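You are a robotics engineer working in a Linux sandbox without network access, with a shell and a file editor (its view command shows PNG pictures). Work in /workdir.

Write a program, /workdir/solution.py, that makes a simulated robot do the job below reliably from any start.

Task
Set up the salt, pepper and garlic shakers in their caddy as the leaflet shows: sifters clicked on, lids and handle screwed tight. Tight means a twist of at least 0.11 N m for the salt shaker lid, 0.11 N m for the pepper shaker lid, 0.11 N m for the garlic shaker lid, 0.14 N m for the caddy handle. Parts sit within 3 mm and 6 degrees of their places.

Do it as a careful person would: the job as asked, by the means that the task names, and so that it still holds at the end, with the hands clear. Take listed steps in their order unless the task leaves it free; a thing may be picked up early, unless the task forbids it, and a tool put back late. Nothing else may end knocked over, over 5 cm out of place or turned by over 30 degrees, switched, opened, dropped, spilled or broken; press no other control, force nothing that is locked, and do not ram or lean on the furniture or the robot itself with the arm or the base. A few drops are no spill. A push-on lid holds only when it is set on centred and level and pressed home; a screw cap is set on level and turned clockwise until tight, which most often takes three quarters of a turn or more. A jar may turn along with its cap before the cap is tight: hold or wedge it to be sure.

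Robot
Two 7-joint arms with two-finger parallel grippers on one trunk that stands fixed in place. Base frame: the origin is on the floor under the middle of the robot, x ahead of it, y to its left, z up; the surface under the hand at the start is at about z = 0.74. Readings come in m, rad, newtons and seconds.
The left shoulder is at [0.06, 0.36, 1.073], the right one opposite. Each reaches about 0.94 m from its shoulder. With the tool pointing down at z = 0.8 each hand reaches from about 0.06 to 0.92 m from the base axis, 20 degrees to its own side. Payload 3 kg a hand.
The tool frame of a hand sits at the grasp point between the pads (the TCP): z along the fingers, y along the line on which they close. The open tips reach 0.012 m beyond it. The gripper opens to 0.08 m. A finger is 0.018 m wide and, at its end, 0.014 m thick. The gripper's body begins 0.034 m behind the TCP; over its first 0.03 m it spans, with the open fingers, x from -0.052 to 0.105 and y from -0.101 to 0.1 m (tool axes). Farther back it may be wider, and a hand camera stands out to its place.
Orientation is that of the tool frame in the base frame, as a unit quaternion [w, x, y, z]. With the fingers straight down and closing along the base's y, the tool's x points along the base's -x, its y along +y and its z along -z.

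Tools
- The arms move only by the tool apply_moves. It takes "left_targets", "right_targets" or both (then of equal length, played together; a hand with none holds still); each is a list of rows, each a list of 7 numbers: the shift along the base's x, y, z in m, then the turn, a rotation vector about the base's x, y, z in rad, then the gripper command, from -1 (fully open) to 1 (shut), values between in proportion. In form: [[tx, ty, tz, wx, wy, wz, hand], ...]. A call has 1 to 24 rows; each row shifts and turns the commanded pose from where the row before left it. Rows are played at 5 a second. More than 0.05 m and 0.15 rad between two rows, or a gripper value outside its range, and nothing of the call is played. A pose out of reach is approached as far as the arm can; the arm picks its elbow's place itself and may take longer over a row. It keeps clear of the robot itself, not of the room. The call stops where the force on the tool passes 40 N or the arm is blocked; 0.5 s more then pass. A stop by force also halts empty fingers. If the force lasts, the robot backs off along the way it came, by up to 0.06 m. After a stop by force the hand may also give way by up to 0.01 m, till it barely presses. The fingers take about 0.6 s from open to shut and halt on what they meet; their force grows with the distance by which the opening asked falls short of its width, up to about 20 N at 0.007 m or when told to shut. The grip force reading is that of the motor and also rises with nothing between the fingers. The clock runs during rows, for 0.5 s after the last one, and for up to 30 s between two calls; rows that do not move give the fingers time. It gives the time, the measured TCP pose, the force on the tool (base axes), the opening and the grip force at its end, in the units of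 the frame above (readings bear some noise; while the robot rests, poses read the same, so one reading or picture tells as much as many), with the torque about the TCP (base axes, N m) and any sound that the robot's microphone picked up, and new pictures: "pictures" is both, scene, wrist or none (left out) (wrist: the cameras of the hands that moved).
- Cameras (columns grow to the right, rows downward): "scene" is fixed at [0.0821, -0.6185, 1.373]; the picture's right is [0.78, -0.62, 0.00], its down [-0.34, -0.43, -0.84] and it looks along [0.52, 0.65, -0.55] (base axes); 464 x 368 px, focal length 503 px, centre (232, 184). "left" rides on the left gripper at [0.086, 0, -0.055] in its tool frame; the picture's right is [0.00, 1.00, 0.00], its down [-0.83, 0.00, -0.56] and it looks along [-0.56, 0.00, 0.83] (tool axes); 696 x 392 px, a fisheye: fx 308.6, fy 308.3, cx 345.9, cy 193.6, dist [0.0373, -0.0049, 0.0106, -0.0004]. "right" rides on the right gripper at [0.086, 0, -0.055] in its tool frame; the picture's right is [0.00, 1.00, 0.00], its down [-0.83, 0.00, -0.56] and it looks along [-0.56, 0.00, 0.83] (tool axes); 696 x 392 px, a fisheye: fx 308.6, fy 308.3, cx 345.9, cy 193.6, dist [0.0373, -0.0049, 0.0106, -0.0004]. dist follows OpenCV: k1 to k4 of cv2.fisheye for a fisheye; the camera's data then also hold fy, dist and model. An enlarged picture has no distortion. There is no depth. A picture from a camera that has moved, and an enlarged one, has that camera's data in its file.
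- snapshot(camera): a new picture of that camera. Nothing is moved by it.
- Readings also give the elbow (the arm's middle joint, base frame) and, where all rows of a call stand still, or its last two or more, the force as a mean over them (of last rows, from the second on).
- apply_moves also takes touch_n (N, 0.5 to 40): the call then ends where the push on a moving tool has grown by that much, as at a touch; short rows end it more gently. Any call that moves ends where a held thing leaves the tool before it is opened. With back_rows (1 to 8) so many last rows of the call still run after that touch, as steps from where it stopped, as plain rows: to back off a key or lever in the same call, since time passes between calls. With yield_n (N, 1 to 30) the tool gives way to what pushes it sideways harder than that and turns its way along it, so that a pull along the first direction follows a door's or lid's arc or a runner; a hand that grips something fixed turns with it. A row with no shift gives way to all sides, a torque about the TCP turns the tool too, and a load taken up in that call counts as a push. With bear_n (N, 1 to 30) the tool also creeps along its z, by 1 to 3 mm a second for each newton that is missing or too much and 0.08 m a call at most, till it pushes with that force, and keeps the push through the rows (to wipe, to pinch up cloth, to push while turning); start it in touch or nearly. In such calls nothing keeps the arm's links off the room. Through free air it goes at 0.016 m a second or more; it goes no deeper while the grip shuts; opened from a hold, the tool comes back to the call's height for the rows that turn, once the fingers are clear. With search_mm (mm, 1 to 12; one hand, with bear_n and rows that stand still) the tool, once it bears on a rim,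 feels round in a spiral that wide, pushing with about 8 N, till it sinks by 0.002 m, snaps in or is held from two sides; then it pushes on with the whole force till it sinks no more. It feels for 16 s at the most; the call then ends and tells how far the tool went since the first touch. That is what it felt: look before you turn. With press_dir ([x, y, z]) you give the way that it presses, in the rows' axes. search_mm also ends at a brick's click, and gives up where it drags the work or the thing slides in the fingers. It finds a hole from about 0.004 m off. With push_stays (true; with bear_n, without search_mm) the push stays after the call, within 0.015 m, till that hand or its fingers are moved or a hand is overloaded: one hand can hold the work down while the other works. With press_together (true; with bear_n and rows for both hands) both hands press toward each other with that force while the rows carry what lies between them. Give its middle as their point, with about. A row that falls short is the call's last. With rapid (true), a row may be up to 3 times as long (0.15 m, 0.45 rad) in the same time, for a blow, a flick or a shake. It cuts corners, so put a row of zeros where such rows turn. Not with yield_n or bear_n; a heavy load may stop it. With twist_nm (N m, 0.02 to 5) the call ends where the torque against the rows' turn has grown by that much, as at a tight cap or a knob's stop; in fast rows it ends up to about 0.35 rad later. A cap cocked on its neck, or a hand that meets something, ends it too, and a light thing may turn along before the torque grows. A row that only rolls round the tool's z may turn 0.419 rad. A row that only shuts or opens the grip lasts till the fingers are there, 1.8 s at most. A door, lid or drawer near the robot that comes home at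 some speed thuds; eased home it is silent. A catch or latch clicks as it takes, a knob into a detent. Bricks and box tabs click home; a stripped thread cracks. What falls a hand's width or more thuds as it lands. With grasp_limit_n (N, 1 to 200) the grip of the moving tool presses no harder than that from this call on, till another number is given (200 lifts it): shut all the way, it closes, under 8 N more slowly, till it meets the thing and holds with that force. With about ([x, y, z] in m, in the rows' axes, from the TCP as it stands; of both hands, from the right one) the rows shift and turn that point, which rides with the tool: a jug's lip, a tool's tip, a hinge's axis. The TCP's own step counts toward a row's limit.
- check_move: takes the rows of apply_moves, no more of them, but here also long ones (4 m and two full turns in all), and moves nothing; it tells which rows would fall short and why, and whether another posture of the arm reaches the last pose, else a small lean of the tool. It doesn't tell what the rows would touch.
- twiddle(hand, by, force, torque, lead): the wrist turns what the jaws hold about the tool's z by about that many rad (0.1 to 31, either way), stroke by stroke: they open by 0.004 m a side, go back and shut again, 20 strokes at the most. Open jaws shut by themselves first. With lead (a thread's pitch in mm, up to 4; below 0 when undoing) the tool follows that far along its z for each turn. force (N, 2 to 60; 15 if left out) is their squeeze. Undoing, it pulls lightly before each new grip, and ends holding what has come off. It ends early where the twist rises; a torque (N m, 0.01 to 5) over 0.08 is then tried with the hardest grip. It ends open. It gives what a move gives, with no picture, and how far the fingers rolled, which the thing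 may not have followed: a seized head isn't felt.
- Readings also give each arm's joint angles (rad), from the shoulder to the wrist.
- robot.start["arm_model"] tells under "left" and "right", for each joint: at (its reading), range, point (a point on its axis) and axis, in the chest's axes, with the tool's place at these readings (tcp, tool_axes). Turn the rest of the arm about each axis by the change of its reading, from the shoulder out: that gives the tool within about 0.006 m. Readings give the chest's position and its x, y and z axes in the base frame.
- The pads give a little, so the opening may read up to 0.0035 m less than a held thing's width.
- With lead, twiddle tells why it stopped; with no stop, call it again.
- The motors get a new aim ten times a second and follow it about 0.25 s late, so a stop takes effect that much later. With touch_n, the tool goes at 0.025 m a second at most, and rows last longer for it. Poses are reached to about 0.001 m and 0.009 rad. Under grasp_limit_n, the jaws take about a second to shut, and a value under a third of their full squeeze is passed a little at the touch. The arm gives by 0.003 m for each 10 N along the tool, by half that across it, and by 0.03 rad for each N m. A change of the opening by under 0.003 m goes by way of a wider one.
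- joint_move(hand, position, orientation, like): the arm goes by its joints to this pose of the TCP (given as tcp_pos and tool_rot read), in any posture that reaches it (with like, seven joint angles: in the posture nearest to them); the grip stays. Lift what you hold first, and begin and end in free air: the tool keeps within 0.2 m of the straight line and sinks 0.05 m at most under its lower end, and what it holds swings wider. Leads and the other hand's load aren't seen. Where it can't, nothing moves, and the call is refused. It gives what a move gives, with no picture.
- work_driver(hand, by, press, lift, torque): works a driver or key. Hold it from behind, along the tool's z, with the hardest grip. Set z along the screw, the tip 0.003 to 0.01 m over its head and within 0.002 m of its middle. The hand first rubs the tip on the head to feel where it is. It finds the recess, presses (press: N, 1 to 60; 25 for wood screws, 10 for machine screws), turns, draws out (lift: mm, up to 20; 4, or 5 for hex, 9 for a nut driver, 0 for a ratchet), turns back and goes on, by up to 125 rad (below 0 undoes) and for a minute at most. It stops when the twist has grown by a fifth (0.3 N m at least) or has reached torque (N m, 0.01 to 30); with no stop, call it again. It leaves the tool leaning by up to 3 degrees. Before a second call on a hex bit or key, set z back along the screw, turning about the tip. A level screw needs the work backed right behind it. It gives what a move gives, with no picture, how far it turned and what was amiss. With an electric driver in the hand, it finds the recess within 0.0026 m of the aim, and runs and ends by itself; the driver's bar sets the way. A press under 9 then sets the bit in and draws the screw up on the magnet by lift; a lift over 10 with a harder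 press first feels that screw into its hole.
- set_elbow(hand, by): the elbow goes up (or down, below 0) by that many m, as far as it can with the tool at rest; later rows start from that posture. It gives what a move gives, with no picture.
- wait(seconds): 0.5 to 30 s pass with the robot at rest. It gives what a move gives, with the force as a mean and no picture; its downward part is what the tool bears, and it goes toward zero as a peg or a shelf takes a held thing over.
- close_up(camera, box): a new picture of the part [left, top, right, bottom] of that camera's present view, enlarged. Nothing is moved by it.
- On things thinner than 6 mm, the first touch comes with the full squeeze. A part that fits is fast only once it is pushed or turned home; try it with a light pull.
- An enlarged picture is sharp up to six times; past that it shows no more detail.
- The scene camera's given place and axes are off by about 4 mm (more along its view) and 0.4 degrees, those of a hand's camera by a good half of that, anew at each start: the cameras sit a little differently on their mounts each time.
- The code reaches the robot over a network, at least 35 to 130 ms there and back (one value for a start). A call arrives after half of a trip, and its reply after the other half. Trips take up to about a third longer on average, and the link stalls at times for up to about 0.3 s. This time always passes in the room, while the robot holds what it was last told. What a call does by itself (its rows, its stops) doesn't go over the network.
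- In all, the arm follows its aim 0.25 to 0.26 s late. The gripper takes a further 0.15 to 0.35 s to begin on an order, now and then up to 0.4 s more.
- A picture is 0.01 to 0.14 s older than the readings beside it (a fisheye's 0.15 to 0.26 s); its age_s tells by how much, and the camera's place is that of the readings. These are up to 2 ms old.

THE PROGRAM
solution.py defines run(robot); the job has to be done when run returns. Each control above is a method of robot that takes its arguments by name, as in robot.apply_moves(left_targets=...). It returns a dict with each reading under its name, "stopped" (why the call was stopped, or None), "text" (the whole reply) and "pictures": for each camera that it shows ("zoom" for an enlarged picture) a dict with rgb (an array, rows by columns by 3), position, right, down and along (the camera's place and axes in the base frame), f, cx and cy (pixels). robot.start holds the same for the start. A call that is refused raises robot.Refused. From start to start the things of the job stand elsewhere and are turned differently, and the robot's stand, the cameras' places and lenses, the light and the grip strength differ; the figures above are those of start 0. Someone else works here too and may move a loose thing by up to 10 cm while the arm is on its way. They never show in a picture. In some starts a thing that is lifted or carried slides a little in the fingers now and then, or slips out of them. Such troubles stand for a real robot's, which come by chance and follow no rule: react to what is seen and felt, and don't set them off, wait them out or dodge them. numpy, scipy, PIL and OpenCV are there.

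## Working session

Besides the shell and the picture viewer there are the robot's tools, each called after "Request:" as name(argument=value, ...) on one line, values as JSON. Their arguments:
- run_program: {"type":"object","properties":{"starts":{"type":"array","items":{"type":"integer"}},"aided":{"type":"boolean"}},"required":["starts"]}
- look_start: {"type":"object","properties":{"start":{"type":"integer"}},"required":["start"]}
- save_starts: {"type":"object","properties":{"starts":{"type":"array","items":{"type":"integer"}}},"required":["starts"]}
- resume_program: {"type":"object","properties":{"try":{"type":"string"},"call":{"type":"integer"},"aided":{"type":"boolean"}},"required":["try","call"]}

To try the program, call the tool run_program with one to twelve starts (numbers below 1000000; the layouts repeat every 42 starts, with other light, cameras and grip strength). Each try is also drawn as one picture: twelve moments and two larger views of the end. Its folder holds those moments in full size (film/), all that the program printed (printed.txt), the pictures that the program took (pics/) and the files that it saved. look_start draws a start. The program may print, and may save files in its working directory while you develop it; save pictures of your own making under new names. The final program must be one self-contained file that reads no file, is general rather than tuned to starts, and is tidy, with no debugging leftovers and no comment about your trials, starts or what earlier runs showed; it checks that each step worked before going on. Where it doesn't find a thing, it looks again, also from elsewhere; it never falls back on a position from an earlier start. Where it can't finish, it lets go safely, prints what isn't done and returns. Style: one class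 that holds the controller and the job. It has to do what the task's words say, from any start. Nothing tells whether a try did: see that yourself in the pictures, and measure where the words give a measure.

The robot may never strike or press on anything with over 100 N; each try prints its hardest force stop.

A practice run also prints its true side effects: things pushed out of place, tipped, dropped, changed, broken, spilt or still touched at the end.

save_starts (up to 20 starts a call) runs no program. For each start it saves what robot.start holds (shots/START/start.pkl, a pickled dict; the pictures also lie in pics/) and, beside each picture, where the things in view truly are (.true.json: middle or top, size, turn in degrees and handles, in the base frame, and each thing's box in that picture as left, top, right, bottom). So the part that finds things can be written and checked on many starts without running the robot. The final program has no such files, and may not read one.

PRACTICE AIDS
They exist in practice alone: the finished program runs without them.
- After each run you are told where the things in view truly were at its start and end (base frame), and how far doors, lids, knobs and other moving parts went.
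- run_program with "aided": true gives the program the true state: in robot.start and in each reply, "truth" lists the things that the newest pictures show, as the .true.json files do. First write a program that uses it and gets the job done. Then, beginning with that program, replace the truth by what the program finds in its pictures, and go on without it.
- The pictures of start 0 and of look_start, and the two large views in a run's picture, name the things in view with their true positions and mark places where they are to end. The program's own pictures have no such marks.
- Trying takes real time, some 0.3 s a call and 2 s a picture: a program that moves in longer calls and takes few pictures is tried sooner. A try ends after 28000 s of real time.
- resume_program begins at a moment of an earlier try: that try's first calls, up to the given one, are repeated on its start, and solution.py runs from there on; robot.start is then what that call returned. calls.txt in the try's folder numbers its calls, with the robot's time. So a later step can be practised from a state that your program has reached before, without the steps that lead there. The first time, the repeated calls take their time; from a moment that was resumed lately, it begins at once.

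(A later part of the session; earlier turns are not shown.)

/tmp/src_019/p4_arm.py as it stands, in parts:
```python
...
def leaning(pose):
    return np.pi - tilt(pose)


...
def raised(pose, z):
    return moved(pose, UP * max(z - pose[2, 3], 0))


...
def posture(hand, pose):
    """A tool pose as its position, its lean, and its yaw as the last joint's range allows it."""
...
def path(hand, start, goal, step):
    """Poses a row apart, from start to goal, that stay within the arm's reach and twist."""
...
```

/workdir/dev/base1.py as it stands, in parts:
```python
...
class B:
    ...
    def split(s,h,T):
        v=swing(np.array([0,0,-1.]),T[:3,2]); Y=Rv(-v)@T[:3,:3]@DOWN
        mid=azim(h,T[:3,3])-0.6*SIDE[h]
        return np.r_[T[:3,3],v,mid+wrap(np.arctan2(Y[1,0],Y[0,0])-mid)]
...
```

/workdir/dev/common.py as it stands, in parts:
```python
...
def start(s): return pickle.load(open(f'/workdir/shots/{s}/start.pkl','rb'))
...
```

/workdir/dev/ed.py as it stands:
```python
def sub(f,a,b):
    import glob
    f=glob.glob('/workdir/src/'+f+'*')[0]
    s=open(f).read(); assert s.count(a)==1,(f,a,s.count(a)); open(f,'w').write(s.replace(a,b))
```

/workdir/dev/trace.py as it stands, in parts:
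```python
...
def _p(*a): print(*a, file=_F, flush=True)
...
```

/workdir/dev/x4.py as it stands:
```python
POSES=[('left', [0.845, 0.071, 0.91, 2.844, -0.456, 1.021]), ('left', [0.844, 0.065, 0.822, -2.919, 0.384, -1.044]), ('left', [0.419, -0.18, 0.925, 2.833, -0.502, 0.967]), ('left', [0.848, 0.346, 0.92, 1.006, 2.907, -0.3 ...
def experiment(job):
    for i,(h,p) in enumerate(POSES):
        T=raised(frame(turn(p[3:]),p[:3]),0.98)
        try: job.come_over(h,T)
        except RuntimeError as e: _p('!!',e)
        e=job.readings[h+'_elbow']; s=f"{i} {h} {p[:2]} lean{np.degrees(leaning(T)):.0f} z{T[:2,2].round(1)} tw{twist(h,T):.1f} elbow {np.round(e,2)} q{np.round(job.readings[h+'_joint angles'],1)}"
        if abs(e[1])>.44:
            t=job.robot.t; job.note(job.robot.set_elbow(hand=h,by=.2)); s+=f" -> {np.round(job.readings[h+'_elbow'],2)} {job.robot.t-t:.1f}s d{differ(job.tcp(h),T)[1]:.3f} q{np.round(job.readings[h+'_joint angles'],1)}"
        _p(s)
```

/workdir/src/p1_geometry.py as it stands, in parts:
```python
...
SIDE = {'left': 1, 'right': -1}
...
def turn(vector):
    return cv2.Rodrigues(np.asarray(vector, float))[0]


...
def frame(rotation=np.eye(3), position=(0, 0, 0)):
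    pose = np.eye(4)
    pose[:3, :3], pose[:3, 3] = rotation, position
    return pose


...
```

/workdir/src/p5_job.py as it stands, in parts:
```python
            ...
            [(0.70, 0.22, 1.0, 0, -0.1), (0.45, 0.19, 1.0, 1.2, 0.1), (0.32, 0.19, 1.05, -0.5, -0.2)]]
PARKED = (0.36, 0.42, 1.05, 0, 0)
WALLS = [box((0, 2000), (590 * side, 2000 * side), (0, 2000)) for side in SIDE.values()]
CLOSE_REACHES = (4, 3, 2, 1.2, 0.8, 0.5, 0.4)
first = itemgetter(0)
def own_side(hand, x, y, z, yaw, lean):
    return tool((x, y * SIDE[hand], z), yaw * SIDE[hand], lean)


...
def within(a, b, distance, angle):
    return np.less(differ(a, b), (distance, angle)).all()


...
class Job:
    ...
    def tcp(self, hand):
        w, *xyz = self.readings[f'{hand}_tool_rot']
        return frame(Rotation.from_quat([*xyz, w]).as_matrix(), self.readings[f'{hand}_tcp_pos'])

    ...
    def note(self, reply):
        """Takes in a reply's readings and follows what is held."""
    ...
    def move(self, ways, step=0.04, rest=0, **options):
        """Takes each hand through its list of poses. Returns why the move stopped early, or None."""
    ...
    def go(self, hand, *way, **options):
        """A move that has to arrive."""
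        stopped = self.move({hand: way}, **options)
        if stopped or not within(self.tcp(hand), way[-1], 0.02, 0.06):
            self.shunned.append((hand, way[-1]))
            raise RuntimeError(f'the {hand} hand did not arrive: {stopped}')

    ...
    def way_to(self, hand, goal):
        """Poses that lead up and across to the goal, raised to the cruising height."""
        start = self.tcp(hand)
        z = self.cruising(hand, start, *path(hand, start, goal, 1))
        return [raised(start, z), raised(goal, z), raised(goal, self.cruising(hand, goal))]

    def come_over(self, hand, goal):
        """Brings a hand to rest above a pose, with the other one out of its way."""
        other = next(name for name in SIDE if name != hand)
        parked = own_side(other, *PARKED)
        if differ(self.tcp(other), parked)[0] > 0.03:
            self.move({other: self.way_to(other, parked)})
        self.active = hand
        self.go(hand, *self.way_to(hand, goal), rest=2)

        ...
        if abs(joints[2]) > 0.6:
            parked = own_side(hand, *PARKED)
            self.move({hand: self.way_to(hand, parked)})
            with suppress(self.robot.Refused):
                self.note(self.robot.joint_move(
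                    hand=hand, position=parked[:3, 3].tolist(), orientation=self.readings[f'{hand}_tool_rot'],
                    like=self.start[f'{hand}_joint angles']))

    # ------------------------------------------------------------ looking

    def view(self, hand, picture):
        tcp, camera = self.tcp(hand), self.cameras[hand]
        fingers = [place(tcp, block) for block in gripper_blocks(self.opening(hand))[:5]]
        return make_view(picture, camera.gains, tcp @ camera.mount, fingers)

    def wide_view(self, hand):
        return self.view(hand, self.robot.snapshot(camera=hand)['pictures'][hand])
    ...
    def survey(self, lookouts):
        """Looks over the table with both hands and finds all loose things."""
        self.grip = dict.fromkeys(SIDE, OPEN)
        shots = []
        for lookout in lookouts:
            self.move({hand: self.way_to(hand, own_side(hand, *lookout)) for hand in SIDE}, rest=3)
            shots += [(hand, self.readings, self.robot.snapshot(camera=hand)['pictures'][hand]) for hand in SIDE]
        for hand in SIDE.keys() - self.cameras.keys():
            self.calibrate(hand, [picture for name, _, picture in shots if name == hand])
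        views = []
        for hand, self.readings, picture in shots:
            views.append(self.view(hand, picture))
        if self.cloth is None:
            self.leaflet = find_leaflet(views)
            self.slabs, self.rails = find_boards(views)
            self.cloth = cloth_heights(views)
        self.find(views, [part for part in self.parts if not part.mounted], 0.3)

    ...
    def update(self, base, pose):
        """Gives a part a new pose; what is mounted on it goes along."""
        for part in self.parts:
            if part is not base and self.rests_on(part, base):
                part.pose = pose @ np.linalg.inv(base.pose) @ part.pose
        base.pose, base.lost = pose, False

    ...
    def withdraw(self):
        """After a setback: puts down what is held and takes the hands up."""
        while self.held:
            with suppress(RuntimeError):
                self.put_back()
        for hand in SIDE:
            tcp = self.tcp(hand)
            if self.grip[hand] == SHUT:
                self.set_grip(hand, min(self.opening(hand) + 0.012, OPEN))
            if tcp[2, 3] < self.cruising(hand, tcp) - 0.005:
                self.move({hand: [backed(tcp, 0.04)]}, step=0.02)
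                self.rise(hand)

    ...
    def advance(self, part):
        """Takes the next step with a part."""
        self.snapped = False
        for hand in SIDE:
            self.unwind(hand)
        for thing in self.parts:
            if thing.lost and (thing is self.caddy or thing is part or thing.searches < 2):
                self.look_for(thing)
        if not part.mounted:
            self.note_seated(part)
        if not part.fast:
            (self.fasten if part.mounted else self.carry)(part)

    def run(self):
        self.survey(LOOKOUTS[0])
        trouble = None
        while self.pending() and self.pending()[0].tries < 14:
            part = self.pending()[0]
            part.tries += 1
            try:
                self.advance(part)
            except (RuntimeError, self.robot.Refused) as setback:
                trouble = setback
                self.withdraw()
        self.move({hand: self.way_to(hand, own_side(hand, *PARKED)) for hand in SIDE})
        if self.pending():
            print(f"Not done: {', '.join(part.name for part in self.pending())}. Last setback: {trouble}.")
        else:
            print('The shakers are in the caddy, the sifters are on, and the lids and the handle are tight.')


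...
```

```bash
cd /workdir && python - <<'E'
import sys,re; sys.path.insert(0,'dev')
from ed import sub
s=open('src/p5_job.py').read()
a=s.index('    def come_over(self'); b=s.index('    # ------------------------------------------------------------ looking')
s=s[:a]+'''    def parked(self, hand):
        return within(self.tcp(hand), own_side(hand, *PARKED), 0.03, 0.3)

    def lift_elbow(self, hand):
        """Raises an elbow that has swung out to the side."""
        if abs(self.readings[f'{hand}_elbow'][1]) > 0.43:
            with suppress(self.robot.Refused):
                self.note(self.robot.set_elbow(hand=hand, by=0.2))

    def unwind(self, hand):
        """Gives an empty arm its usual posture, which it may lose on coming out or by and by."""
        crooked = lambda limit: abs(self.readings[f'{hand}_joint angles'][2]) > limit
        if crooked(0.8) or self.parked(hand):
            self.move({hand: self.way_to(hand, own_side(hand, *READY))})
            if crooked(0.35):
                self.lift_elbow(hand)
                with suppress(self.robot.Refused):
                    self.note(self.robot.joint_move(
                        hand=hand, position=self.readings[f'{hand}_tcp_pos'],
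                        orientation=self.readings[f'{hand}_tool_rot'], like=self.start[f'{hand}_joint angles']))

    def come_over(self, hand, goal):
        """Brings a hand to rest above a pose, with the other one out of its way."""
        other = next(name for name in SIDE if name != hand)
        if not self.parked(other):
            self.unwind(other)
            self.move({other: self.way_to(other, own_side(other, *PARKED))})
        if not self.held:
            self.unwind(hand)
        self.active = hand
        self.go(hand, *self.way_to(hand, goal), rest=2)
        self.lift_elbow(hand)

'''+s[b:]
open('src/p5_job.py','w').write(s)
sub('p5',"PARKED = (0.36, 0.42, 1.05, 0, 0)\n","PARKED = (0.36, 0.42, 1.05, 0, 0)\nREADY = (0.6, 0.22, 1.05, 0, 0)\n")
sub('p5',"""        for hand in SIDE:
            self.unwind(hand)
        for thing in""","""        for thing in""")
sub('p5',"""        shots = []
        for lookout""","""        for hand in sorted(SIDE, key=self.parked):
            self.unwind(hand)
        shots = []
        for lookout""")
s=open('dev/x4.py').read().split('def experiment')[0]
open('dev/x4.py','w').write(s+'''
def experiment(job):
    for i,(h,p) in enumerate(POSES):
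        T=raised(frame(turn(p[3:]),p[:3]),0.98); _E.update(left=0,right=0); t=job.robot.t
        try: job.come_over(h,T)
        except RuntimeError as e: _p('!!',e)
        e=job.readings[h+'_elbow']; _p(f"{i} {h} {p[:2]} lean{np.degrees(leaning(T)):.0f} max {_E['left']:.2f} {_E['right']:.2f} {job.robot.t-t:.1f}s elbow {np.round(e,2)} q{np.round(job.readings[h+'_joint angles'],1)}")
''')
E
./build.sh dev/x4.py
```

```text
1781 solution.py
```

Request:
run_program(starts=[114], aided=true)

```text
start 114: the program ran to its end; ended at 220 s after 80 calls; force stops 0; side effects: none; picture: runs/026_start114/film.png
truly, at the start (base frame, m): iron caddy middle [0.63, 0.125, 0.762], turned -90.0 degrees; salt shaker middle [0.584, 0.251, 0.79], turned -84.0 degrees; pepper shaker middle [0.633, 0.472, 0.763], turned 176.0 degrees; garlic shaker middle [0.443, 0.327, 0.786], turned -52.0 degrees; salt sifter middle [0.65, -0.195, 0.754], turned -162.0 degrees; salt shaker lid middle [0.72, -0.042, 0.762], turned 91.0 degrees; pepper sifter middle [0.776, 0.148, 0.745], turned -34.0 degrees; pepper shaker lid middle [0.558, -0.052, 0.762], turned -4.0 degrees; garlic sifter middle [0.632, -0.11, 0.754], turned 129.0 degrees; garlic shaker lid middle [0.759, 0.061, 0.753], turned -86.0 degrees; caddy handle middle [0.486, -0.105, 0.801], turned -166.0 degrees; shaker jar board middle [0.67, 0.34, 0.759], turned -90.0 degrees; shaker lid board middle [0.67, -0.097, 0.759], turned -90.0 degrees; seasoning leaflet middle [0.94, 0.125, 0.873], turned -90.0 degrees; teal towel middle [0.735, 0.552, 0.765], its own corners [[0.858, 0.528, 0.744], [0.762, 0.562, 0.741], [0.608, 0.602, 0.741], [0.758, 0.628, 0.741]], 19% lying open; orange t-shirt middle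 [0.776, -0.333, 0.772], its own corners (two of the hem, then the upper outer ends) [[0.769, -0.254, 0.741], [0.778, -0.326, 0.741], [0.676, -0.382, 0.741], [0.851, -0.278, 0.741]], the middle of its top edge [0.751, -0.417, 0.745], 20% lying open
truly, at the end (base frame, m): iron caddy middle [0.63, 0.125, 0.762], turned -90.0 degrees; salt shaker middle [0.584, 0.251, 0.79], turned -84.0 degrees; pepper shaker middle [0.633, 0.472, 0.763], turned 176.0 degrees; garlic shaker middle [0.443, 0.327, 0.786], turned -52.0 degrees; salt sifter middle [0.65, -0.195, 0.754], turned -162.0 degrees; salt shaker lid middle [0.72, -0.042, 0.762], turned 91.0 degrees; pepper sifter middle [0.776, 0.148, 0.745], turned -34.0 degrees; pepper shaker lid middle [0.558, -0.052, 0.762], turned -4.0 degrees; garlic sifter middle [0.632, -0.11, 0.754], turned 129.0 degrees; garlic shaker lid middle [0.759, 0.061, 0.753], turned -86.0 degrees; caddy handle middle [0.486, -0.105, 0.801], turned -166.0 degrees; shaker jar board middle [0.67, 0.34, 0.759], turned -90.0 degrees; shaker lid board middle [0.67, -0.097, 0.759], turned -90.0 degrees; seasoning leaflet middle [0.94, 0.125, 0.873], turned -90.0 degrees
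```

```bash
cd /workdir && d=$(ls -d runs/*_start114 | tail -1); grep -v '^truth' $d/log.txt | sed 's/^\(   #[0-9]* \[[0-9]*\] [a-z_]* [a-z]*\).*/\1/' | cut -c1-150 | grep -B1 -A1 '#\|max 0.4[4-9]\|max 0.5\|!!' | head -60; tail -1 $d/log.txt;  grep -o 'max 0... 0...' $d/log.txt | sort | tail -2
```

```text
37 left [0.681, 0.006] lean0 max 0.19 0.39 1.6s elbow [0.25 0.19 1.28] q[ 0.9  0.7 -0.5  1.4  0.3  1.1  0.5]
38 right [0.819, -0.184] lean0 max 0.53 0.39 9.0s elbow [ 0.35 -0.29  1.21] q[ 0.2  0.9 -0.   0.9  0.   1.3  0.6]
39 right [0.818, -0.183] lean0 max 0.53 0.29 1.6s elbow [ 0.35 -0.29  1.21] q[ 0.3  0.9 -0.1  0.9  0.   1.3  0.6]
40 right [0.44, 0.025] lean0 max 0.53 0.29 3.5s elbow [ 0.14 -0.29  1.38] q[ 0.6  0.1  0.2  2.2 -0.   0.8  0.8]
   #50 [136] joint_m left
41 left [0.453, 0.03] lean15 max 0.52 0.42 14.9s elbow [0.14 0.3  1.39] q[ 0.6  0.   0.1  2.3  0.3  0.9 -2. ]
42 left [0.452, 0.031] lean14 max 0.30 0.42 1.6s elbow [0.14 0.3  1.39] q[ 0.6  0.   0.1  2.3  0.3  0.9 -2. ]
end 219.7 cpu 1 wall 209 elbow 0.30 0.42
max 0.53 0.29
max 0.53 0.39
```

```bash
cd /workdir && python - <<'E'
import sys,re; sys.path.insert(0,'dev')
from ed import sub
s=open('src/p5_job.py').read()
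a=s.index('    def parked(self'); b=s.index('    # ------------------------------------------------------------ looking')
s=s[:a]+'''    def parked(self, hand):
        return within(self.tcp(hand), own_side(hand, *PARKED), 0.03, 0.3)

    def crooked(self, hand):
        """Whether the upper arm has rolled away from its usual posture, so that the elbow may swing out."""
        return abs(self.readings[f'{hand}_joint angles'][2]) > 0.8

    def lift_elbow(self, hand):
        if abs(self.readings[f'{hand}_elbow'][1]) > 0.43:
            with suppress(self.robot.Refused):
                self.note(self.robot.set_elbow(hand=hand, by=0.2))

    def take_up(self, hand, *stations):
        """Takes an empty hand to each of stations, with the arm in its usual posture."""
        if not self.parked(hand):
            self.move({hand: self.way_to(hand, own_side(hand, *READY))})
            self.lift_elbow(hand)
        for station in stations:
            pose = own_side(hand, *station)
            try:
                self.note(self.robot.joint_move(hand=hand, position=pose[:3, 3].tolist(), orientation=[0, 0, 1, 0],
                                                like=self.start[f'{hand}_joint angles']))
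            except self.robot.Refused:
                self.move({hand: [pose]})

    def park(self, hand):
        if not self.parked(hand):
            self.take_up(hand, *[READY] * self.crooked(hand), PARKED)

    def come_out(self, hand):
        if self.parked(hand) or self.crooked(hand):
            self.take_up(hand, READY)

    def come_over(self, hand, goal):
        """Brings a hand to rest above a pose, with the other one out of its way."""
        self.park(next(name for name in SIDE if name != hand))
        if not self.held:
            self.come_out(hand)
        self.active = hand
        self.go(hand, *self.way_to(hand, goal), rest=2)
        self.lift_elbow(hand)

'''+s[b:]
open('src/p5_job.py','w').write(s)
sub('p5',"            self.unwind(hand)\n        shots","            self.come_out(hand)\n        shots")
sub('p5',"        self.move({hand: self.way_to(hand, own_side(hand, *PARKED)) for hand in SIDE})\n","        for hand in SIDE:\n            self.park(hand)\n")
sub('p5',"return abs(self.readings[f'{hand}_joint angles'][2]) > 0.8","return bool(abs(self.readings[f'{hand}_joint angles'][2]) > 0.8)")
E
./build.sh dev/x4.py
```

```text
1791 solution.py
```

Request:
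run_program(starts=[120], aided=true)

```text
start 120: the program ran to its end; ended at 230 s after 84 calls; force stops 0; side effects: none; picture: runs/027_start120/film.png
truly, at the start (base frame, m): iron caddy middle [0.753, -0.063, 0.762], turned -95.0 degrees; salt shaker middle [0.89, -0.085, 0.786], turned -14.0 degrees; pepper shaker middle [0.849, 0.198, 0.795], turned 172.0 degrees; garlic shaker middle [0.796, 0.106, 0.795], turned -129.0 degrees; salt sifter middle [0.608, -0.199, 0.745], turned -17.0 degrees; salt shaker lid middle [0.72, -0.394, 0.762], turned -122.0 degrees; pepper sifter middle [0.59, 0.016, 0.745], turned 97.0 degrees; pepper shaker lid middle [0.587, -0.072, 0.753], turned -72.0 degrees; garlic sifter middle [0.489, -0.265, 0.745], turned 61.0 degrees; garlic shaker lid middle [0.779, -0.295, 0.762], turned 175.0 degrees; caddy handle middle [0.681, -0.265, 0.81], turned 161.0 degrees; shaker jar board middle [0.772, 0.147, 0.759], turned -91.0 degrees; shaker lid board middle [0.77, -0.297, 0.759], turned -90.0 degrees; teal towel middle [0.835, 0.352, 0.765], its own corners [[0.958, 0.328, 0.744], [0.862, 0.362, 0.741], [0.708, 0.402, 0.741], [0.858, 0.428, 0.741]], 19% lying open
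truly, at the end (base frame, m): iron caddy middle [0.753, -0.063, 0.762], turned -95.0 degrees; salt shaker middle [0.89, -0.085, 0.786], turned -14.0 degrees; pepper shaker middle [0.849, 0.198, 0.795], turned 172.0 degrees; garlic shaker middle [0.796, 0.106, 0.795], turned -129.0 degrees; salt sifter middle [0.608, -0.199, 0.745], turned -17.0 degrees; salt shaker lid middle [0.72, -0.394, 0.762], turned -122.0 degrees; pepper sifter middle [0.59, 0.016, 0.745], turned 97.0 degrees; pepper shaker lid middle [0.587, -0.072, 0.753], turned -72.0 degrees; garlic sifter middle [0.489, -0.265, 0.745], turned 61.0 degrees; garlic shaker lid middle [0.779, -0.295, 0.762], turned 175.0 degrees; caddy handle middle [0.681, -0.265, 0.81], turned 161.0 degrees; shaker jar board middle [0.772, 0.147, 0.759], turned -91.0 degrees; teal towel middle [0.835, 0.352, 0.765], its own corners [[0.958, 0.328, 0.744], [0.862, 0.362, 0.741], [0.708, 0.402, 0.741], [0.858, 0.428, 0.741]], 19% lying open
```

```bash
cd /workdir && d=$(ls -d runs/*_start120 | tail -1); grep -v '^truth' $d/log.txt | sed 's/^\(   #[0-9]* \[[0-9]*\] [a-z_]* [a-z]*\).*/\1/' | cut -c1-150 | grep -A1 '#\|max 0.4[4-9]\|max 0.5\|!!' | grep -v '^--' | head -40; tail -1 $d/log.txt;  grep -o 'max 0... 0...' $d/log.txt | sort | tail -2; for r in 113 119; do grep -B6 '^!!.*met something' runs/022_start$r/log.txt | cut -c1-180; done
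```

```text
   #2 [4] joint_m right
0 left [0.845, 0.071] lean39 max 0.32 0.35 11.9s elbow [0.34 0.32 1.24] q[ 0.   0.8  0.4  1.4 -0.7  0.4 -2.6]
   #45 [122] joint_m left
   #46 [125] joint_m right
38 right [0.819, -0.184] lean0 max 0.32 0.35 10.0s elbow [ 0.35 -0.29  1.2 ] q[ 0.3  0.9 -0.1  0.9  0.1  1.3  0.6]
   #51 [137] joint_m right
   #52 [140] joint_m left
41 left [0.453, 0.03] lean15 max 0.34 0.34 12.3s elbow [0.14 0.31 1.38] q[ 0.3  0.   0.4  2.3  0.3  0.9 -2. ]
   #72 [197] joint_m left
58 left [0.42, -0.182] lean0 max 0.34 0.31 9.1s elbow [0.2  0.21 1.33] q[ 0.7  0.4  0.4  1.8 -0.2  1.   1.1]
end 229.9 cpu 1 wall 172 elbow 0.32 0.31
max 0.37 0.35
max 0.37 0.35
  #107 plan garlic sifter c6.4 right seat_goals h15.6 lam-7 lean6 tw-1.69 st0.702  9.2s
#107 [196] approach garlic sifter
  #110 inspect at(758.0 -39.0 745.5) t0.0 ERR(-0.0 0.0 0.5) tt0 ty173.0 s0.79 
  #110 plan garlic sifter c4.6 right seat_goals h14.5 lam-0 lean0 tw-1.72 st0.689  4.3s
  #112 inspect at(757.8 -39.0 745.5) t0.0 ERR(-0.2 0.0 0.5) tt0 ty173.0 s0.88 
   #113 [220] apply_m right p[0.7591, -0.0392, 0.7628] F[-0.1, -0.5, 0.5] M[-0.04, 0.01, 0.02] w0.0441 stopped in row 3 (right hand): touch
!! #113 [220] reach_for: the fingers met something beside the garlic sifter best 0.00
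  #155 plan pepper sifter c13.8 right seat_goals h15.6 lam7 lean7 tw0.09 st0.711  3.2s
  #158 inspect at(868.5 -342.6 754.5) t0.0 ERR(-0.5 -0.6 0.5) tt0 ty127.0 s0.76 
  #158 inspect at(868.8 -342.1 753.2) t0.9 ERR(-0.2 -0.1 -0.8) tt0 ty127.0 s0.81 
  #158 plan pepper sifter c15.3 right seat_goals h15.6 lam7 lean8 tw0.10 st0.714  3.3s
  #160 inspect at(868.7 -342.2 753.7) t0.3 ERR(-0.3 -0.2 -0.3) tt0 ty127.0 s0.81 
   #161 [371] apply_m right p[0.8694, -0.3422, 0.7751] F[0.5, 0.3, 1.0] M[-0.02, 0.02, 0.01] w0.0441 stopped in row 3 (right hand): touch
!! #161 [371] reach_for: the fingers met something beside the pepper sifter best 0.00
```

```bash
cd /workdir && ./build.sh && wc -l src/* solution.py && cat build.sh && cat dev/sum.sh && cat src/p1*
```

```text
1782 solution.py
   176 src/p1_geometry.py
   292 src/p2_vision.py
   277 src/p3_survey.py
   112 src/p4_arm.py
   834 src/p5_job.py
  1782 solution.py
  3473 total
#!/bin/bash
# build.sh [final | extra files...]
cd /workdir
if [ "$1" = final ]; then cat src/p*.py > solution.py; else cat src/p*.py dev/trace.py "$@" > solution.py; fi
python -c "import ast;ast.parse(open('solution.py').read())" && wc -l solution.py
#!/bin/bash
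# sum.sh runprefix : setbacks, moves of other parts
for d in /workdir/runs/$1_start*; do echo "== $(basename $d) $(tail -1 $d/log.txt) lowers-failed $(grep -c 'lower False' $d/log.txt) $(tail -1 $d/printed.txt | cut -c1-40)"; grep '^!!\|^\*\*\|Trace\|short by' $d/log.txt | cut -c1-${2:-170} | head -${3:-14}; done
"""Sets up the salt, pepper and garlic shakers in their caddy, as the leaflet shows.

The hand cameras find every part by fitting the outline of its shape to the edges in
the pictures. Grasps are chosen on a height map of the table. Lengths are in metres,
except in the tables of shapes, and poses are 4 x 4 matrices in the base frame.
"""
from contextlib import suppress
from functools import cache
from itertools import product
from operator import itemgetter
from types import SimpleNamespace

import cv2
import numpy as np
from scipy.spatial import ConvexHull
from scipy.spatial.transform import Rotation

MM = 0.001
TABLE = 0.74
BOARD = 0.009
UP = np.array([0.0, 0.0, 1.0])
SIDE = {'left': 1, 'right': -1}
SPICES = ('salt', 'pepper', 'garlic')

# What lies inside an edge: a spice's colour in print, that colour in glossy plastic (add GLOSSY),
# something dark, the handle's wood, its ferrule, or anything at all.
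BLUE, RED, GREEN, GLOSSY, DARK, WALNUT, BRASS, ANY = 0, 1, 2, 3, 6, 7, 8, 9
WOOD = (0.19, -0.25)
COLOUR = dict(zip(SPICES, (BLUE, RED, GREEN)))

# Shapes, in mm. A part's frame has its origin in the middle of its base and z along its axis.
# Round parts are given as (height, radius) from the base up.
PROFILE = {
    'sifter': [(0, 17.3), (9.8, 17.45), (11, 16.3)],
    'lid': [(0, 21.65), (24.3, 21.55), (27, 18.8)],
    'handle': [(0, 13.25), (17.7, 13.35), (18, 12.45), (59.3, 8.75), (95, 10.9), (101, 14.85), (116, 14.85),
               (123, 9.9)],
}
HEIGHT = {'jar': 0.092, 'sifter': 0.011, 'lid': 0.027, 'handle': 0.123, 'caddy': 0.044, 'pads': 0}
LABEL = SimpleNamespace(plane=23.3, half=18.0, foot=32.3, band=54.4, top=65.35)
FILLING = SimpleNamespace(half=19.5, foot=4.2, wide=20, shoulder=68, radius=13.35, neck=76, top=89.6)
# The caddy's x runs from the salt's pocket to the garlic's, its y from the labels to the stud.
POCKET = {spice: np.array([x, -9, 11]) * MM for spice, x in zip(SPICES, (-72, 0, 72))}
STUD = np.array([0, 50.9, 30.5]) * MM
TAG = SimpleNamespace(half=30.0, low=(-65.6, 21.2), high=(-45.2, 37.1))
RIM = SimpleNamespace(z=39.55, back=24.75, end=105.3, pocket=26.45)
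STUD_PROFILE = [(0, 3), (13.2, 3)]
# The straight edges of an open finger's dark pad, in the tool frame.
PAD_LINES = np.array([[(9, 49.5, 10.19), (9, 41.5, 10.02)], [(9, 49.36, -4.5), (9, 49.24, 8.5)],
                      [(-8, 48.16, -5), (8, 48.17, -5)], [(-9, 40.5, -4.46), (-9, 47.5, -4.67)]])
# The hand camera's nominal pose in the tool frame.
MOUNT = np.array([[0, -0.82698, -0.56223, 0.0857], [1, 0, 0, 0], [0, -0.56223, 0.82698, -0.0542], [0, 0, 0, 1]])


# ---------------------------------------------------------------- geometry

def unit(v):
    return v / np.maximum(np.linalg.norm(v, axis=-1, keepdims=True), 1e-12)


def wrap(angle):
    return (angle + np.pi) % (2 * np.pi) - np.pi


def turn(vector):
    return cv2.Rodrigues(np.asarray(vector, float))[0]


def turn_vector(matrix):
    return Rotation.from_matrix(matrix).as_rotvec()


def swing(a, b):
    """The shortest turn, as a vector, from direction a to direction b."""
    normal = np.cross(a, b)
    if np.linalg.norm(normal) < 1e-9:
        normal = np.cross(a, [0.6, 0.8, 0.1]) * 1e-9
    return unit(normal) * np.arctan2(np.linalg.norm(normal), a @ b)


def frame(rotation=np.eye(3), position=(0, 0, 0)):
    pose = np.eye(4)
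    pose[:3, :3], pose[:3, 3] = rotation, position
    return pose


def moved(pose, shift):
    return frame(pose[:3, :3], pose[:3, 3] + shift)


def turned(pose, vector, about):
    rotation = turn(vector)
    return frame(rotation @ pose[:3, :3], about + rotation @ (pose[:3, 3] - about))


def place(pose, points):
    return np.asarray(points) @ pose[:3, :3].T + pose[:3, 3]


def local(pose, points):
    return (np.asarray(points) - pose[:3, 3]) @ pose[:3, :3]


def tilt(pose):
    return np.arccos(np.clip(pose[2, 2], -1, 1))


def middle(kind, pose):
    return place(pose, UP * HEIGHT[kind] / 2)


def ring(count):
    angles = np.arange(count) * 2 * np.pi / count
    return np.column_stack([np.cos(angles), np.sin(angles), np.zeros(count)])


def box(xs, ys, zs):
    return np.array(list(product(xs, ys, zs)), float) * MM


def drum(radius, low, high):
    return np.vstack([ring(12) * radius + UP * z for z in (low, high)]) * MM


def blocks(kind):
    """A part as a few convex blocks, each given by its corners."""
    if kind == 'caddy':
        return [box((-106, 106), (-55, 25), (0, 40)), box((-106, 106), (-69, -55), (0, 30)),
                box((-19, 19), (25, 69), (0, 11)), drum(11, 0, 44) + STUD * [1, 1, 0]]
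    if kind == 'jar':
        return [box((-23, 23), (-23, 23), (0, 71)), drum(16, 71, 92)]
    if kind == 'handle':
        return [drum(12, 0, 85), drum(15, 85, 123)]
    return [drum(PROFILE[kind][0][1], 0, HEIGHT[kind] / MM)]


def resting(kind, pose, level=TABLE):
    """The pose, raised or lowered until the part stands on the given level."""
    return moved(pose, UP * (level - place(pose, np.vstack(blocks(kind)))[:, 2].min()))


def gripper_blocks(opening):
    """The two pads, the two upper fingers, and the body with the camera, in the tool frame."""
    w = opening / 2 / MM
    pad = box((-9, 9), (w, w + 14.5), (-9, 12.5))
    finger = box((-11, 11), (w + 2, w + 17), (-38, -9))
    finger[::2, 1] += 10 * MM
    mirror = [1, -1, 1]
    return [pad, pad * mirror, finger, finger * mirror,
            box((-23, 23), (-103, 103), (-120, -34)), box((-54, -23), (-10, 10), (-86, -45)),
            box((73, 110), (-15, 15), (-88, -44)), box((23, 110), (-15, 15), (-100, -65)),
            box((-47, 47), (-47, 47), (-200, -110))]


def solids(convex):
    """The planes that bound a list of convex blocks, and the row at which each block's begin."""
    far_below = box((0, 1), (0, 1), (-9001, -9000))
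    planes = [np.unique(ConvexHull(block).equations.round(6), axis=0) for block in convex or [far_below]]
    return SimpleNamespace(planes=np.vstack(planes), starts=np.cumsum([0] + [len(p) for p in planes[:-1]]))


NOTHING = solids([])


def gaps(others, points):
    """How far each point lies outside each of the solids."""
    return np.maximum.reduceat(points @ others.planes[:, :3].T + others.planes[:, 3], others.starts, -1)


def hidden(others, eye, points):
    """Which points lie behind one of the solids, or within a millimetre of that."""
    near, far = (p @ others.planes[:, :3].T + others.planes[:, 3] - MM for p in (eye, points))
    crossing = near / (near - far + 1e-12)
    enter = np.maximum.reduceat(np.where(near > 0, np.where(far > 0, 1, crossing), 0), others.starts, -1)
    leave = np.minimum.reduceat(np.where((near <= 0) & (far > 0), crossing, 1), others.starts, -1)
    return (enter < leave).any(-1)
```

```bash
cd /workdir && cat src/p2*
```

```text
# ---------------------------------------------------------------- pictures

def chroma(rgb):
    """Log red over green, log blue over green, and log brightness."""
    logs = np.log(rgb + 4)
    return logs[..., 0] - logs[..., 1], logs[..., 2] - logs[..., 1], logs.mean(-1)


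def tints(rgb):
    """How blue, red and green each pixel is, from 0 to 1."""
    a, b, _ = chroma(rgb)
    pure = np.stack([1.5 * np.minimum(b, -a), np.minimum(a, a + 1.5 * b), 1.5 * np.minimum(-a, -b)], -1)
    return np.clip((pure - 0.05) / 0.4, 0, 1)


def features(rgb):
    """For each kind of edge but the last, a value that falls across it from the inside out."""
    a, b, light = chroma(rgb)
    off_wood = (np.stack([a, b], -1) - WOOD) @ [[-0.7, 0.7, -0.85], [0.7, 0.7, -0.5]]
    off_wood = np.clip(off_wood / 0.25, 0, 1) * np.interp(np.hypot(a, b), [0.05, 0.11], [0.3, 0.7])[..., None]
    pure = tints(rgb)
    rest = np.stack([-2 * light, np.minimum(6 * a + 2.2 * b, 2.2), np.clip(-2.5 * b - 0.8, 0, 1)], -1)
    return np.concatenate([pure, off_wood + 0.45 * pure, rest], -1)


def white_balance(pictures):
    """Gains that give the wood, which fills most of these pictures, its usual colour."""
    a, b, _ = chroma(np.concatenate([p['rgb'][::3, ::3] for p in pictures]).astype('f4'))
    wood = (a - b > 0.25) & (a - b < 0.8)
    return np.exp([WOOD[0] - np.median(a[wood]), 0, WOOD[1] - np.median(b[wood])]).astype('f4')


def make_view(picture, gains, camera, hand_blocks=()):
    """A picture with its camera's pose and a mask of what neither the hand nor the lens's rim hides."""
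    view = SimpleNamespace(
        rgb=cv2.GaussianBlur(picture['rgb'].astype('f4') * gains, (0, 0), 0.7),
        pose=camera, eye=camera[:3, 3], dist=picture.get('dist'),
        focal=np.array([picture['f'], picture.get('fy', picture['f'])]),
        centre=np.array([picture['cx'], picture['cy']]) - 0.5)
    mask = np.ones(view.rgb.shape[:2], 'u1')
    for block in hand_blocks:
        if local(camera, block)[:, 2].min() > 0.01:
            cv2.fillConvexPoly(mask, cv2.convexHull(np.round(project(view, block)).astype('i4')), 0)
    if view.dist is not None:
        rows, columns = np.ogrid[:mask.shape[0], :mask.shape[1]]
        mask[np.hypot(columns - view.centre[0], rows - view.centre[1]) > 1.1 * view.focal[0]] = 0
    mask[[0, -1]] = mask[:, [0, -1]] = 0
    view.mask = cv2.erode(mask, np.ones((7, 7))) > 0
    return view


def fisheye_factor(view, angle):
    return np.polyval([*view.dist[::-1], 1], angle ** 2)


def project(view, points):
    p = local(view.pose, points)
    if view.dist is None:
        scale = 1 / np.maximum(p[..., 2], 1e-3)
    else:
        off_axis = np.hypot(p[..., 0], p[..., 1]) + 1e-12
        angle = np.arctan2(off_axis, p[..., 2])
        scale = angle * fisheye_factor(view, np.minimum(angle, 1.3)) / off_axis
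    return p[..., :2] * scale[..., None] * view.focal + view.centre


def on_level(view, pixels, z):
    """Where the rays through pixels meet the height z."""
    xy = (np.asarray(pixels) - view.centre) / view.focal
    if view.dist is not None:
        angle = radius = np.linalg.norm(xy, axis=-1, keepdims=True) + 1e-12
        for _ in range(5):
            angle = radius / fisheye_factor(view, angle)
        xy = xy * np.tan(np.minimum(angle, 1.5)) / radius
    rays = np.concatenate([xy, np.ones_like(xy[..., :1])], -1) @ view.pose[:3, :3].T
    return view.eye + rays * (z - view.eye[2]) / np.minimum(rays[..., 2:], -1e-3)


def sample(image, pixels):
    grid = np.ascontiguousarray(pixels, 'f4')
    return cv2.remap(image, grid, None, cv2.INTER_LINEAR, borderMode=cv2.BORDER_REPLICATE)


def shows(view, points):
    pixels = np.clip(project(view, points), 0, np.array(view.mask.shape[::-1]) - 1).astype(int)
    return view.mask[pixels[..., 1], pixels[..., 0]]


# ---------------------------------------------------------------- outlines
# An outline is an array with a row for each edge point: its place, the edge's direction
# (the inside lies to the left of it), and what the inside looks like.

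def edge_rows(points, directions, inside):
    return np.column_stack([points, unit(directions), np.broadcast_to(inside, len(points))])


def path_edges(corners, inside, spacing=3):
    """Edge points along a path through corners given in mm."""
    rows = []
    for a, b in zip(np.array(corners[:-1], float), np.array(corners[1:], float)):
        length = np.linalg.norm(b - a)
        steps = np.linspace(1.5 / length, 1 - 1.5 / length, int(length / spacing) + 1)[:, None]
        rows.append(edge_rows((a + (b - a) * steps) * MM, np.tile(b - a, (len(steps), 1)), inside))
    return np.vstack(rows)


def circle_edges(radius, z, inside, count, sense=1):
    spokes = ring(count)
    return edge_rows((spokes * radius + UP * z) * MM, sense * np.cross(UP, spokes), inside)


def silhouette(profile, eye, inside):
    """The outline of a round part seen from eye, without what the part itself hides."""
    z, r = np.array(profile, float).T * MM
    spokes = ring(int(10 + 1.8 * r.max() / MM))
    slope = np.diff(r) / np.diff(z)
    facing = (spokes @ eye)[:, None] - r[:-1] - slope * (eye[2] - z[:-1]) > 0
    facing = np.column_stack([np.full(len(spokes), eye[2] < z[0]), facing,
                              np.full(len(spokes), eye[2] > z[-1])])
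    i, k = np.nonzero(facing[:, 1:] != facing[:, :-1])
    points = [spokes[i] * r[k, None] + UP * z[k, None]]
    directions = [np.cross(UP, spokes[i]) * np.where(facing[i, k + 1], 1, -1)[:, None]]
    heights = np.arange(z[0] + 1.2 * MM, z[-1] - MM, 2.5 * MM)
    k = np.searchsorted(z, heights) - 1
    radii = np.interp(heights, z, r)
    cosine = (radii + slope[k] * (eye[2] - heights)) / max(np.hypot(*eye[:2]), 1e-6)
    side = np.abs(cosine) < 0.97
    for sense in (1, -1):
        angle = np.arctan2(eye[1], eye[0]) + sense * np.arccos(cosine[side])
        out = np.column_stack([np.cos(angle), np.sin(angle), 0 * angle])
        points.append(out * radii[side, None] + UP * heights[side, None])
        directions.append(sense * (out * slope[k][side, None] + UP))
    points, directions = np.vstack(points), np.vstack(directions)
    rays = eye - points
    along = (np.r_[z, heights] - points[:, 2:]) / (rays[:, 2:] + 1e-12)
    miss = np.linalg.norm(points[:, None, :2] + along[..., None] * rays[:, None, :2], axis=2) - np.r_[r, radii]
    free = miss.min(1) > -0.05 * MM
    return edge_rows(points[free], directions[free], inside)


def jar_face(colour):
    y, x = -LABEL.plane, LABEL.half
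    band = [(-x, y, LABEL.band), (x, y, LABEL.band), (x, y, LABEL.top), (-x, y, LABEL.top)]
    paper = [band[0], (-x, y, LABEL.foot), (x, y, LABEL.foot), band[1]]
    return np.vstack([path_edges(band + band[:1], colour, 2.5), path_edges(paper, ANY, 5)])


def caddy_tags():
    rows = []
    for spice in SPICES:
        left, right = POCKET[spice][0] / MM + np.array([-1, 1]) * TAG.half
        corners = [(left, *TAG.low), (right, *TAG.low), (right, *TAG.high), (left, *TAG.high)]
        rows.append(path_edges(corners + corners[:1], COLOUR[spice], 4))
    return np.vstack(rows)


def caddy_rim():
    x, y, z = RIM.end, RIM.back, RIM.z
    paths = [[(x, -34, z), (x, y, z), (-x, y, z), (-x, -34, z)]]
    paths += [SQUARE * RIM.pocket + [*pocket[:2] / MM, z] for pocket in POCKET.values()]
    return np.vstack([path_edges(path, ANY, 6) for path in paths])


SQUARE = np.array([(1, 1, 0), (-1, 1, 0), (-1, -1, 0), (1, -1, 0), (1, 1, 0)])
PAD_EDGES = np.vstack([path_edges(line, DARK, 0.8) for line in [*PAD_LINES, *PAD_LINES[:, ::-1] * [1, -1, 1]]])
JAR_FACES = {colour: jar_face(colour) for colour in COLOUR.values()}
JAR_FOOT = path_edges([(x, -FILLING.half, FILLING.foot) for x in (-16, 16)], ANY)
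JAR_SHOULDER = path_edges(SQUARE * FILLING.wide + UP * FILLING.shoulder, ANY, 3)
CADDY_TAGS = caddy_tags()
CADDY_RIM = caddy_rim()


def facing_quarters(eye, least):
    """The turns that bring a jar's first face to each of those that face eye by at least that cosine."""
    quarters = [turn(UP * k * np.pi / 2) for k in range(4)]
    return [q for q in quarters if -unit(eye @ q - np.array([0, -LABEL.plane, LABEL.band]) * MM)[1] > least]


def outline(kind, colour, view, pose):
    """The edges of a part that face a camera and are large enough for it, in the part's frame."""
    eye = local(pose, view.eye)
    pixel = np.linalg.norm(eye) / view.focal[0]
    close = bool(pixel < 0.5 * MM)
    rows = [np.zeros((0, 7))]
    if kind == 'pads':
        rows.append(PAD_EDGES)
    elif kind == 'caddy':
        if unit(eye - CADDY_TAGS[:, :3].mean(0)) @ [0, -0.62, 0.79] > 0.2:
            rows.append(CADDY_TAGS)
        rows.append(CADDY_RIM)
        if close:
            rows.append(silhouette(STUD_PROFILE, eye - STUD, ANY) + [*STUD, 0, 0, 0, 0])
    elif kind == 'jar':
        face = np.vstack([JAR_FACES[colour], *[JAR_FOOT] * close])
        for quarter in facing_quarters(eye, max(0.08, pixel / (4.5 * MM))):
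            rows.append(edge_rows(face[:, :3] @ quarter.T, face[:, 3:6] @ quarter.T, face[:, 6]))
        steep = unit(eye - UP * HEIGHT[kind])[2]
        if steep > 0.4:
            rows += [circle_edges(FILLING.radius, FILLING.top, ANY, 24), *[JAR_SHOULDER] * bool(steep > 0.95)]
        elif close:
            neck = silhouette([(FILLING.neck, FILLING.radius), (FILLING.top, FILLING.radius)], eye, ANY)
            rows.append(neck[neck[:, 2] > FILLING.neck * MM])
    elif kind == 'handle':
        z = PROFILE[kind][1][0]
        body, collar = silhouette(PROFILE[kind], eye, WALNUT), circle_edges(12.45, 18, BRASS, 32, sense=-1)
        body[body[:, 2] < (z + 0.1) * MM, 6] = BRASS
        rows += [body, collar[unit(collar[:, :2]) @ unit(eye - UP * z * MM)[:2] > 0.2]]
    else:
        rows.append(silhouette(PROFILE[kind], eye, colour + GLOSSY))
        if kind == 'sifter' and eye[2] > 0.04 and close:
            rows.append(circle_edges(1.7, HEIGHT[kind] / MM, colour, 8, sense=-1))
    return np.vstack(rows)


# ---------------------------------------------------------------- fitting

def find_edges(view, others, pose, edges, reach):
    """Seeks the picture's edge across each point of an outline, up to reach away.

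    Returns the points in view, their outward normals, the edges' offsets along these,
    how clear each edge is (0 to 1), the size of a pixel there and the kind of each edge.
    """
    points = place(pose, edges[:, :3])
    keep = shows(view, points) & ~hidden(others, view.eye, points)
    points, edges = points[keep], edges[keep]
    if not len(points):
        return (points, points, *np.zeros((4, 0)))
    inside = edges[:, 6].astype(int)
    normals = unit(np.cross(edges[:, 3:6] @ pose[:3, :3].T, view.eye - points))
    pixels = project(view, points)
    across = project(view, points + normals * MM) - pixels
    pixel = MM / np.linalg.norm(across, axis=1)
    span = max(reach / np.median(pixel), 1.5)
    step = max(span / 24, 0.75, 0.12 * MM / np.median(pixel))
    count = int(np.ceil(span / step))
    offsets = np.arange(-count - 3, count + 4) * step
    rgb = sample(view.rgb, pixels[:, None] + unit(across)[:, None] * offsets[:, None])
    rise = np.linalg.norm(rgb[:, 2:] - rgb[:, :-2], axis=2)
    rows = np.arange(len(points))
    value, logs = features(rgb)[rows, :, np.minimum(inside, BRASS)], np.log(rgb + 12)
    change = logs[:, 1:-5] - logs[:, 5:-1]
    fall = np.where((inside == ANY)[:, None], 3 * np.abs(change).max(2), value[:, :-6] - value[:, 6:])
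    fall = np.maximum(fall, (inside == WALNUT)[:, None] * (change @ [-1, -0.5, 1.5]))
    fall = np.clip(fall, 0, 1) * ((rise[:, 2:-2] >= rise[:, 1:-3]) & (rise[:, 2:-2] >= rise[:, 3:-1]))
    best = np.argmax(fall * rise[:, 2:-2] ** 0.2 / (1 + (offsets[3:-3] / span) ** 2), axis=1)
    clear = np.clip(fall[rows, best] / 0.2 - 0.4, 0, 1)
    before, peak, after = (rise[rows, best + k] for k in (1, 2, 3))
    fraction = np.clip((after - before) / np.maximum(2 * (2 * peak - before - after), 1e-6), -0.5, 0.5)
    return points, normals, (offsets[best + 3] + fraction * step) * pixel, clear, pixel, inside


def robust_step(rows, offsets, weights, scale, stiffness, drift):
    """The change of pose that meets most offsets, under a prior from which it has drifted so far."""
    step = np.zeros(6)
    for width in (3, 1.5, 1):
        w = weights / (1 + ((offsets - rows @ step) / (scale * width)) ** 2) ** 2
        step = np.linalg.solve((rows.T * w) @ rows + stiffness, (rows.T * w) @ offsets - stiffness @ drift)
    return step


LOOSE = (0.03, 0.03, 0.03, 0.5, 0.5, 0.5)
LEVEL = (0.03, 0.03, 0.002, 1e-3, 1e-3, 0.5)
FLAT = (0.03, 0.03, 1e-5, 1e-4, 1e-4, 0.5)


def fit(views, kind, colour, pose, reaches, others=NOTHING, spread=LOOSE, axes=np.eye(3)):
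    """Fits a part's outline to views, seeking edges within each of reaches (mm) in turn.

    spread is how far the pose may be off, as shifts and turns along axes. Returns the pose
    and its support: about the share of the outline in view that lies on edges.
    """
    basis = np.kron(np.eye(2), axes)
    stiffness = basis @ np.diag(np.array(spread) ** -2.0) @ basis.T
    drift = np.zeros(6)
    for reach in reaches:
        found = [find_edges(view, others, pose, outline(kind, colour, view, pose), reach * MM)
                 for view in views]
        points, normals, offsets, clear, pixel, inside = map(np.concatenate, zip(*found))
        if clear.sum() < 6:
            return pose, 0.0
        centre = middle(kind, pose)
        rows = np.hstack([normals, np.cross(points - centre, normals)])
        scale = np.maximum(reach * MM / 2.5, pixel)
        faint = (inside == ANY) & (kind == 'jar')
        trust = clear * np.where(faint, np.minimum(np.maximum(1.5 * MM, 3 * pixel) / (reach * MM), 1) ** 3, 1)
        step = robust_step(rows, offsets, trust / scale ** 2, scale, stiffness, drift)
        pose, drift = moved(turned(pose, step[3:], centre), step[:3]), drift + step
    met = clear * (np.abs(offsets - rows @ step) < 0.25 * MM + 0.6 * pixel)
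    worth = np.where(faint, 0.35, 1)
    return pose, met @ worth / (worth.sum() + 15)
```

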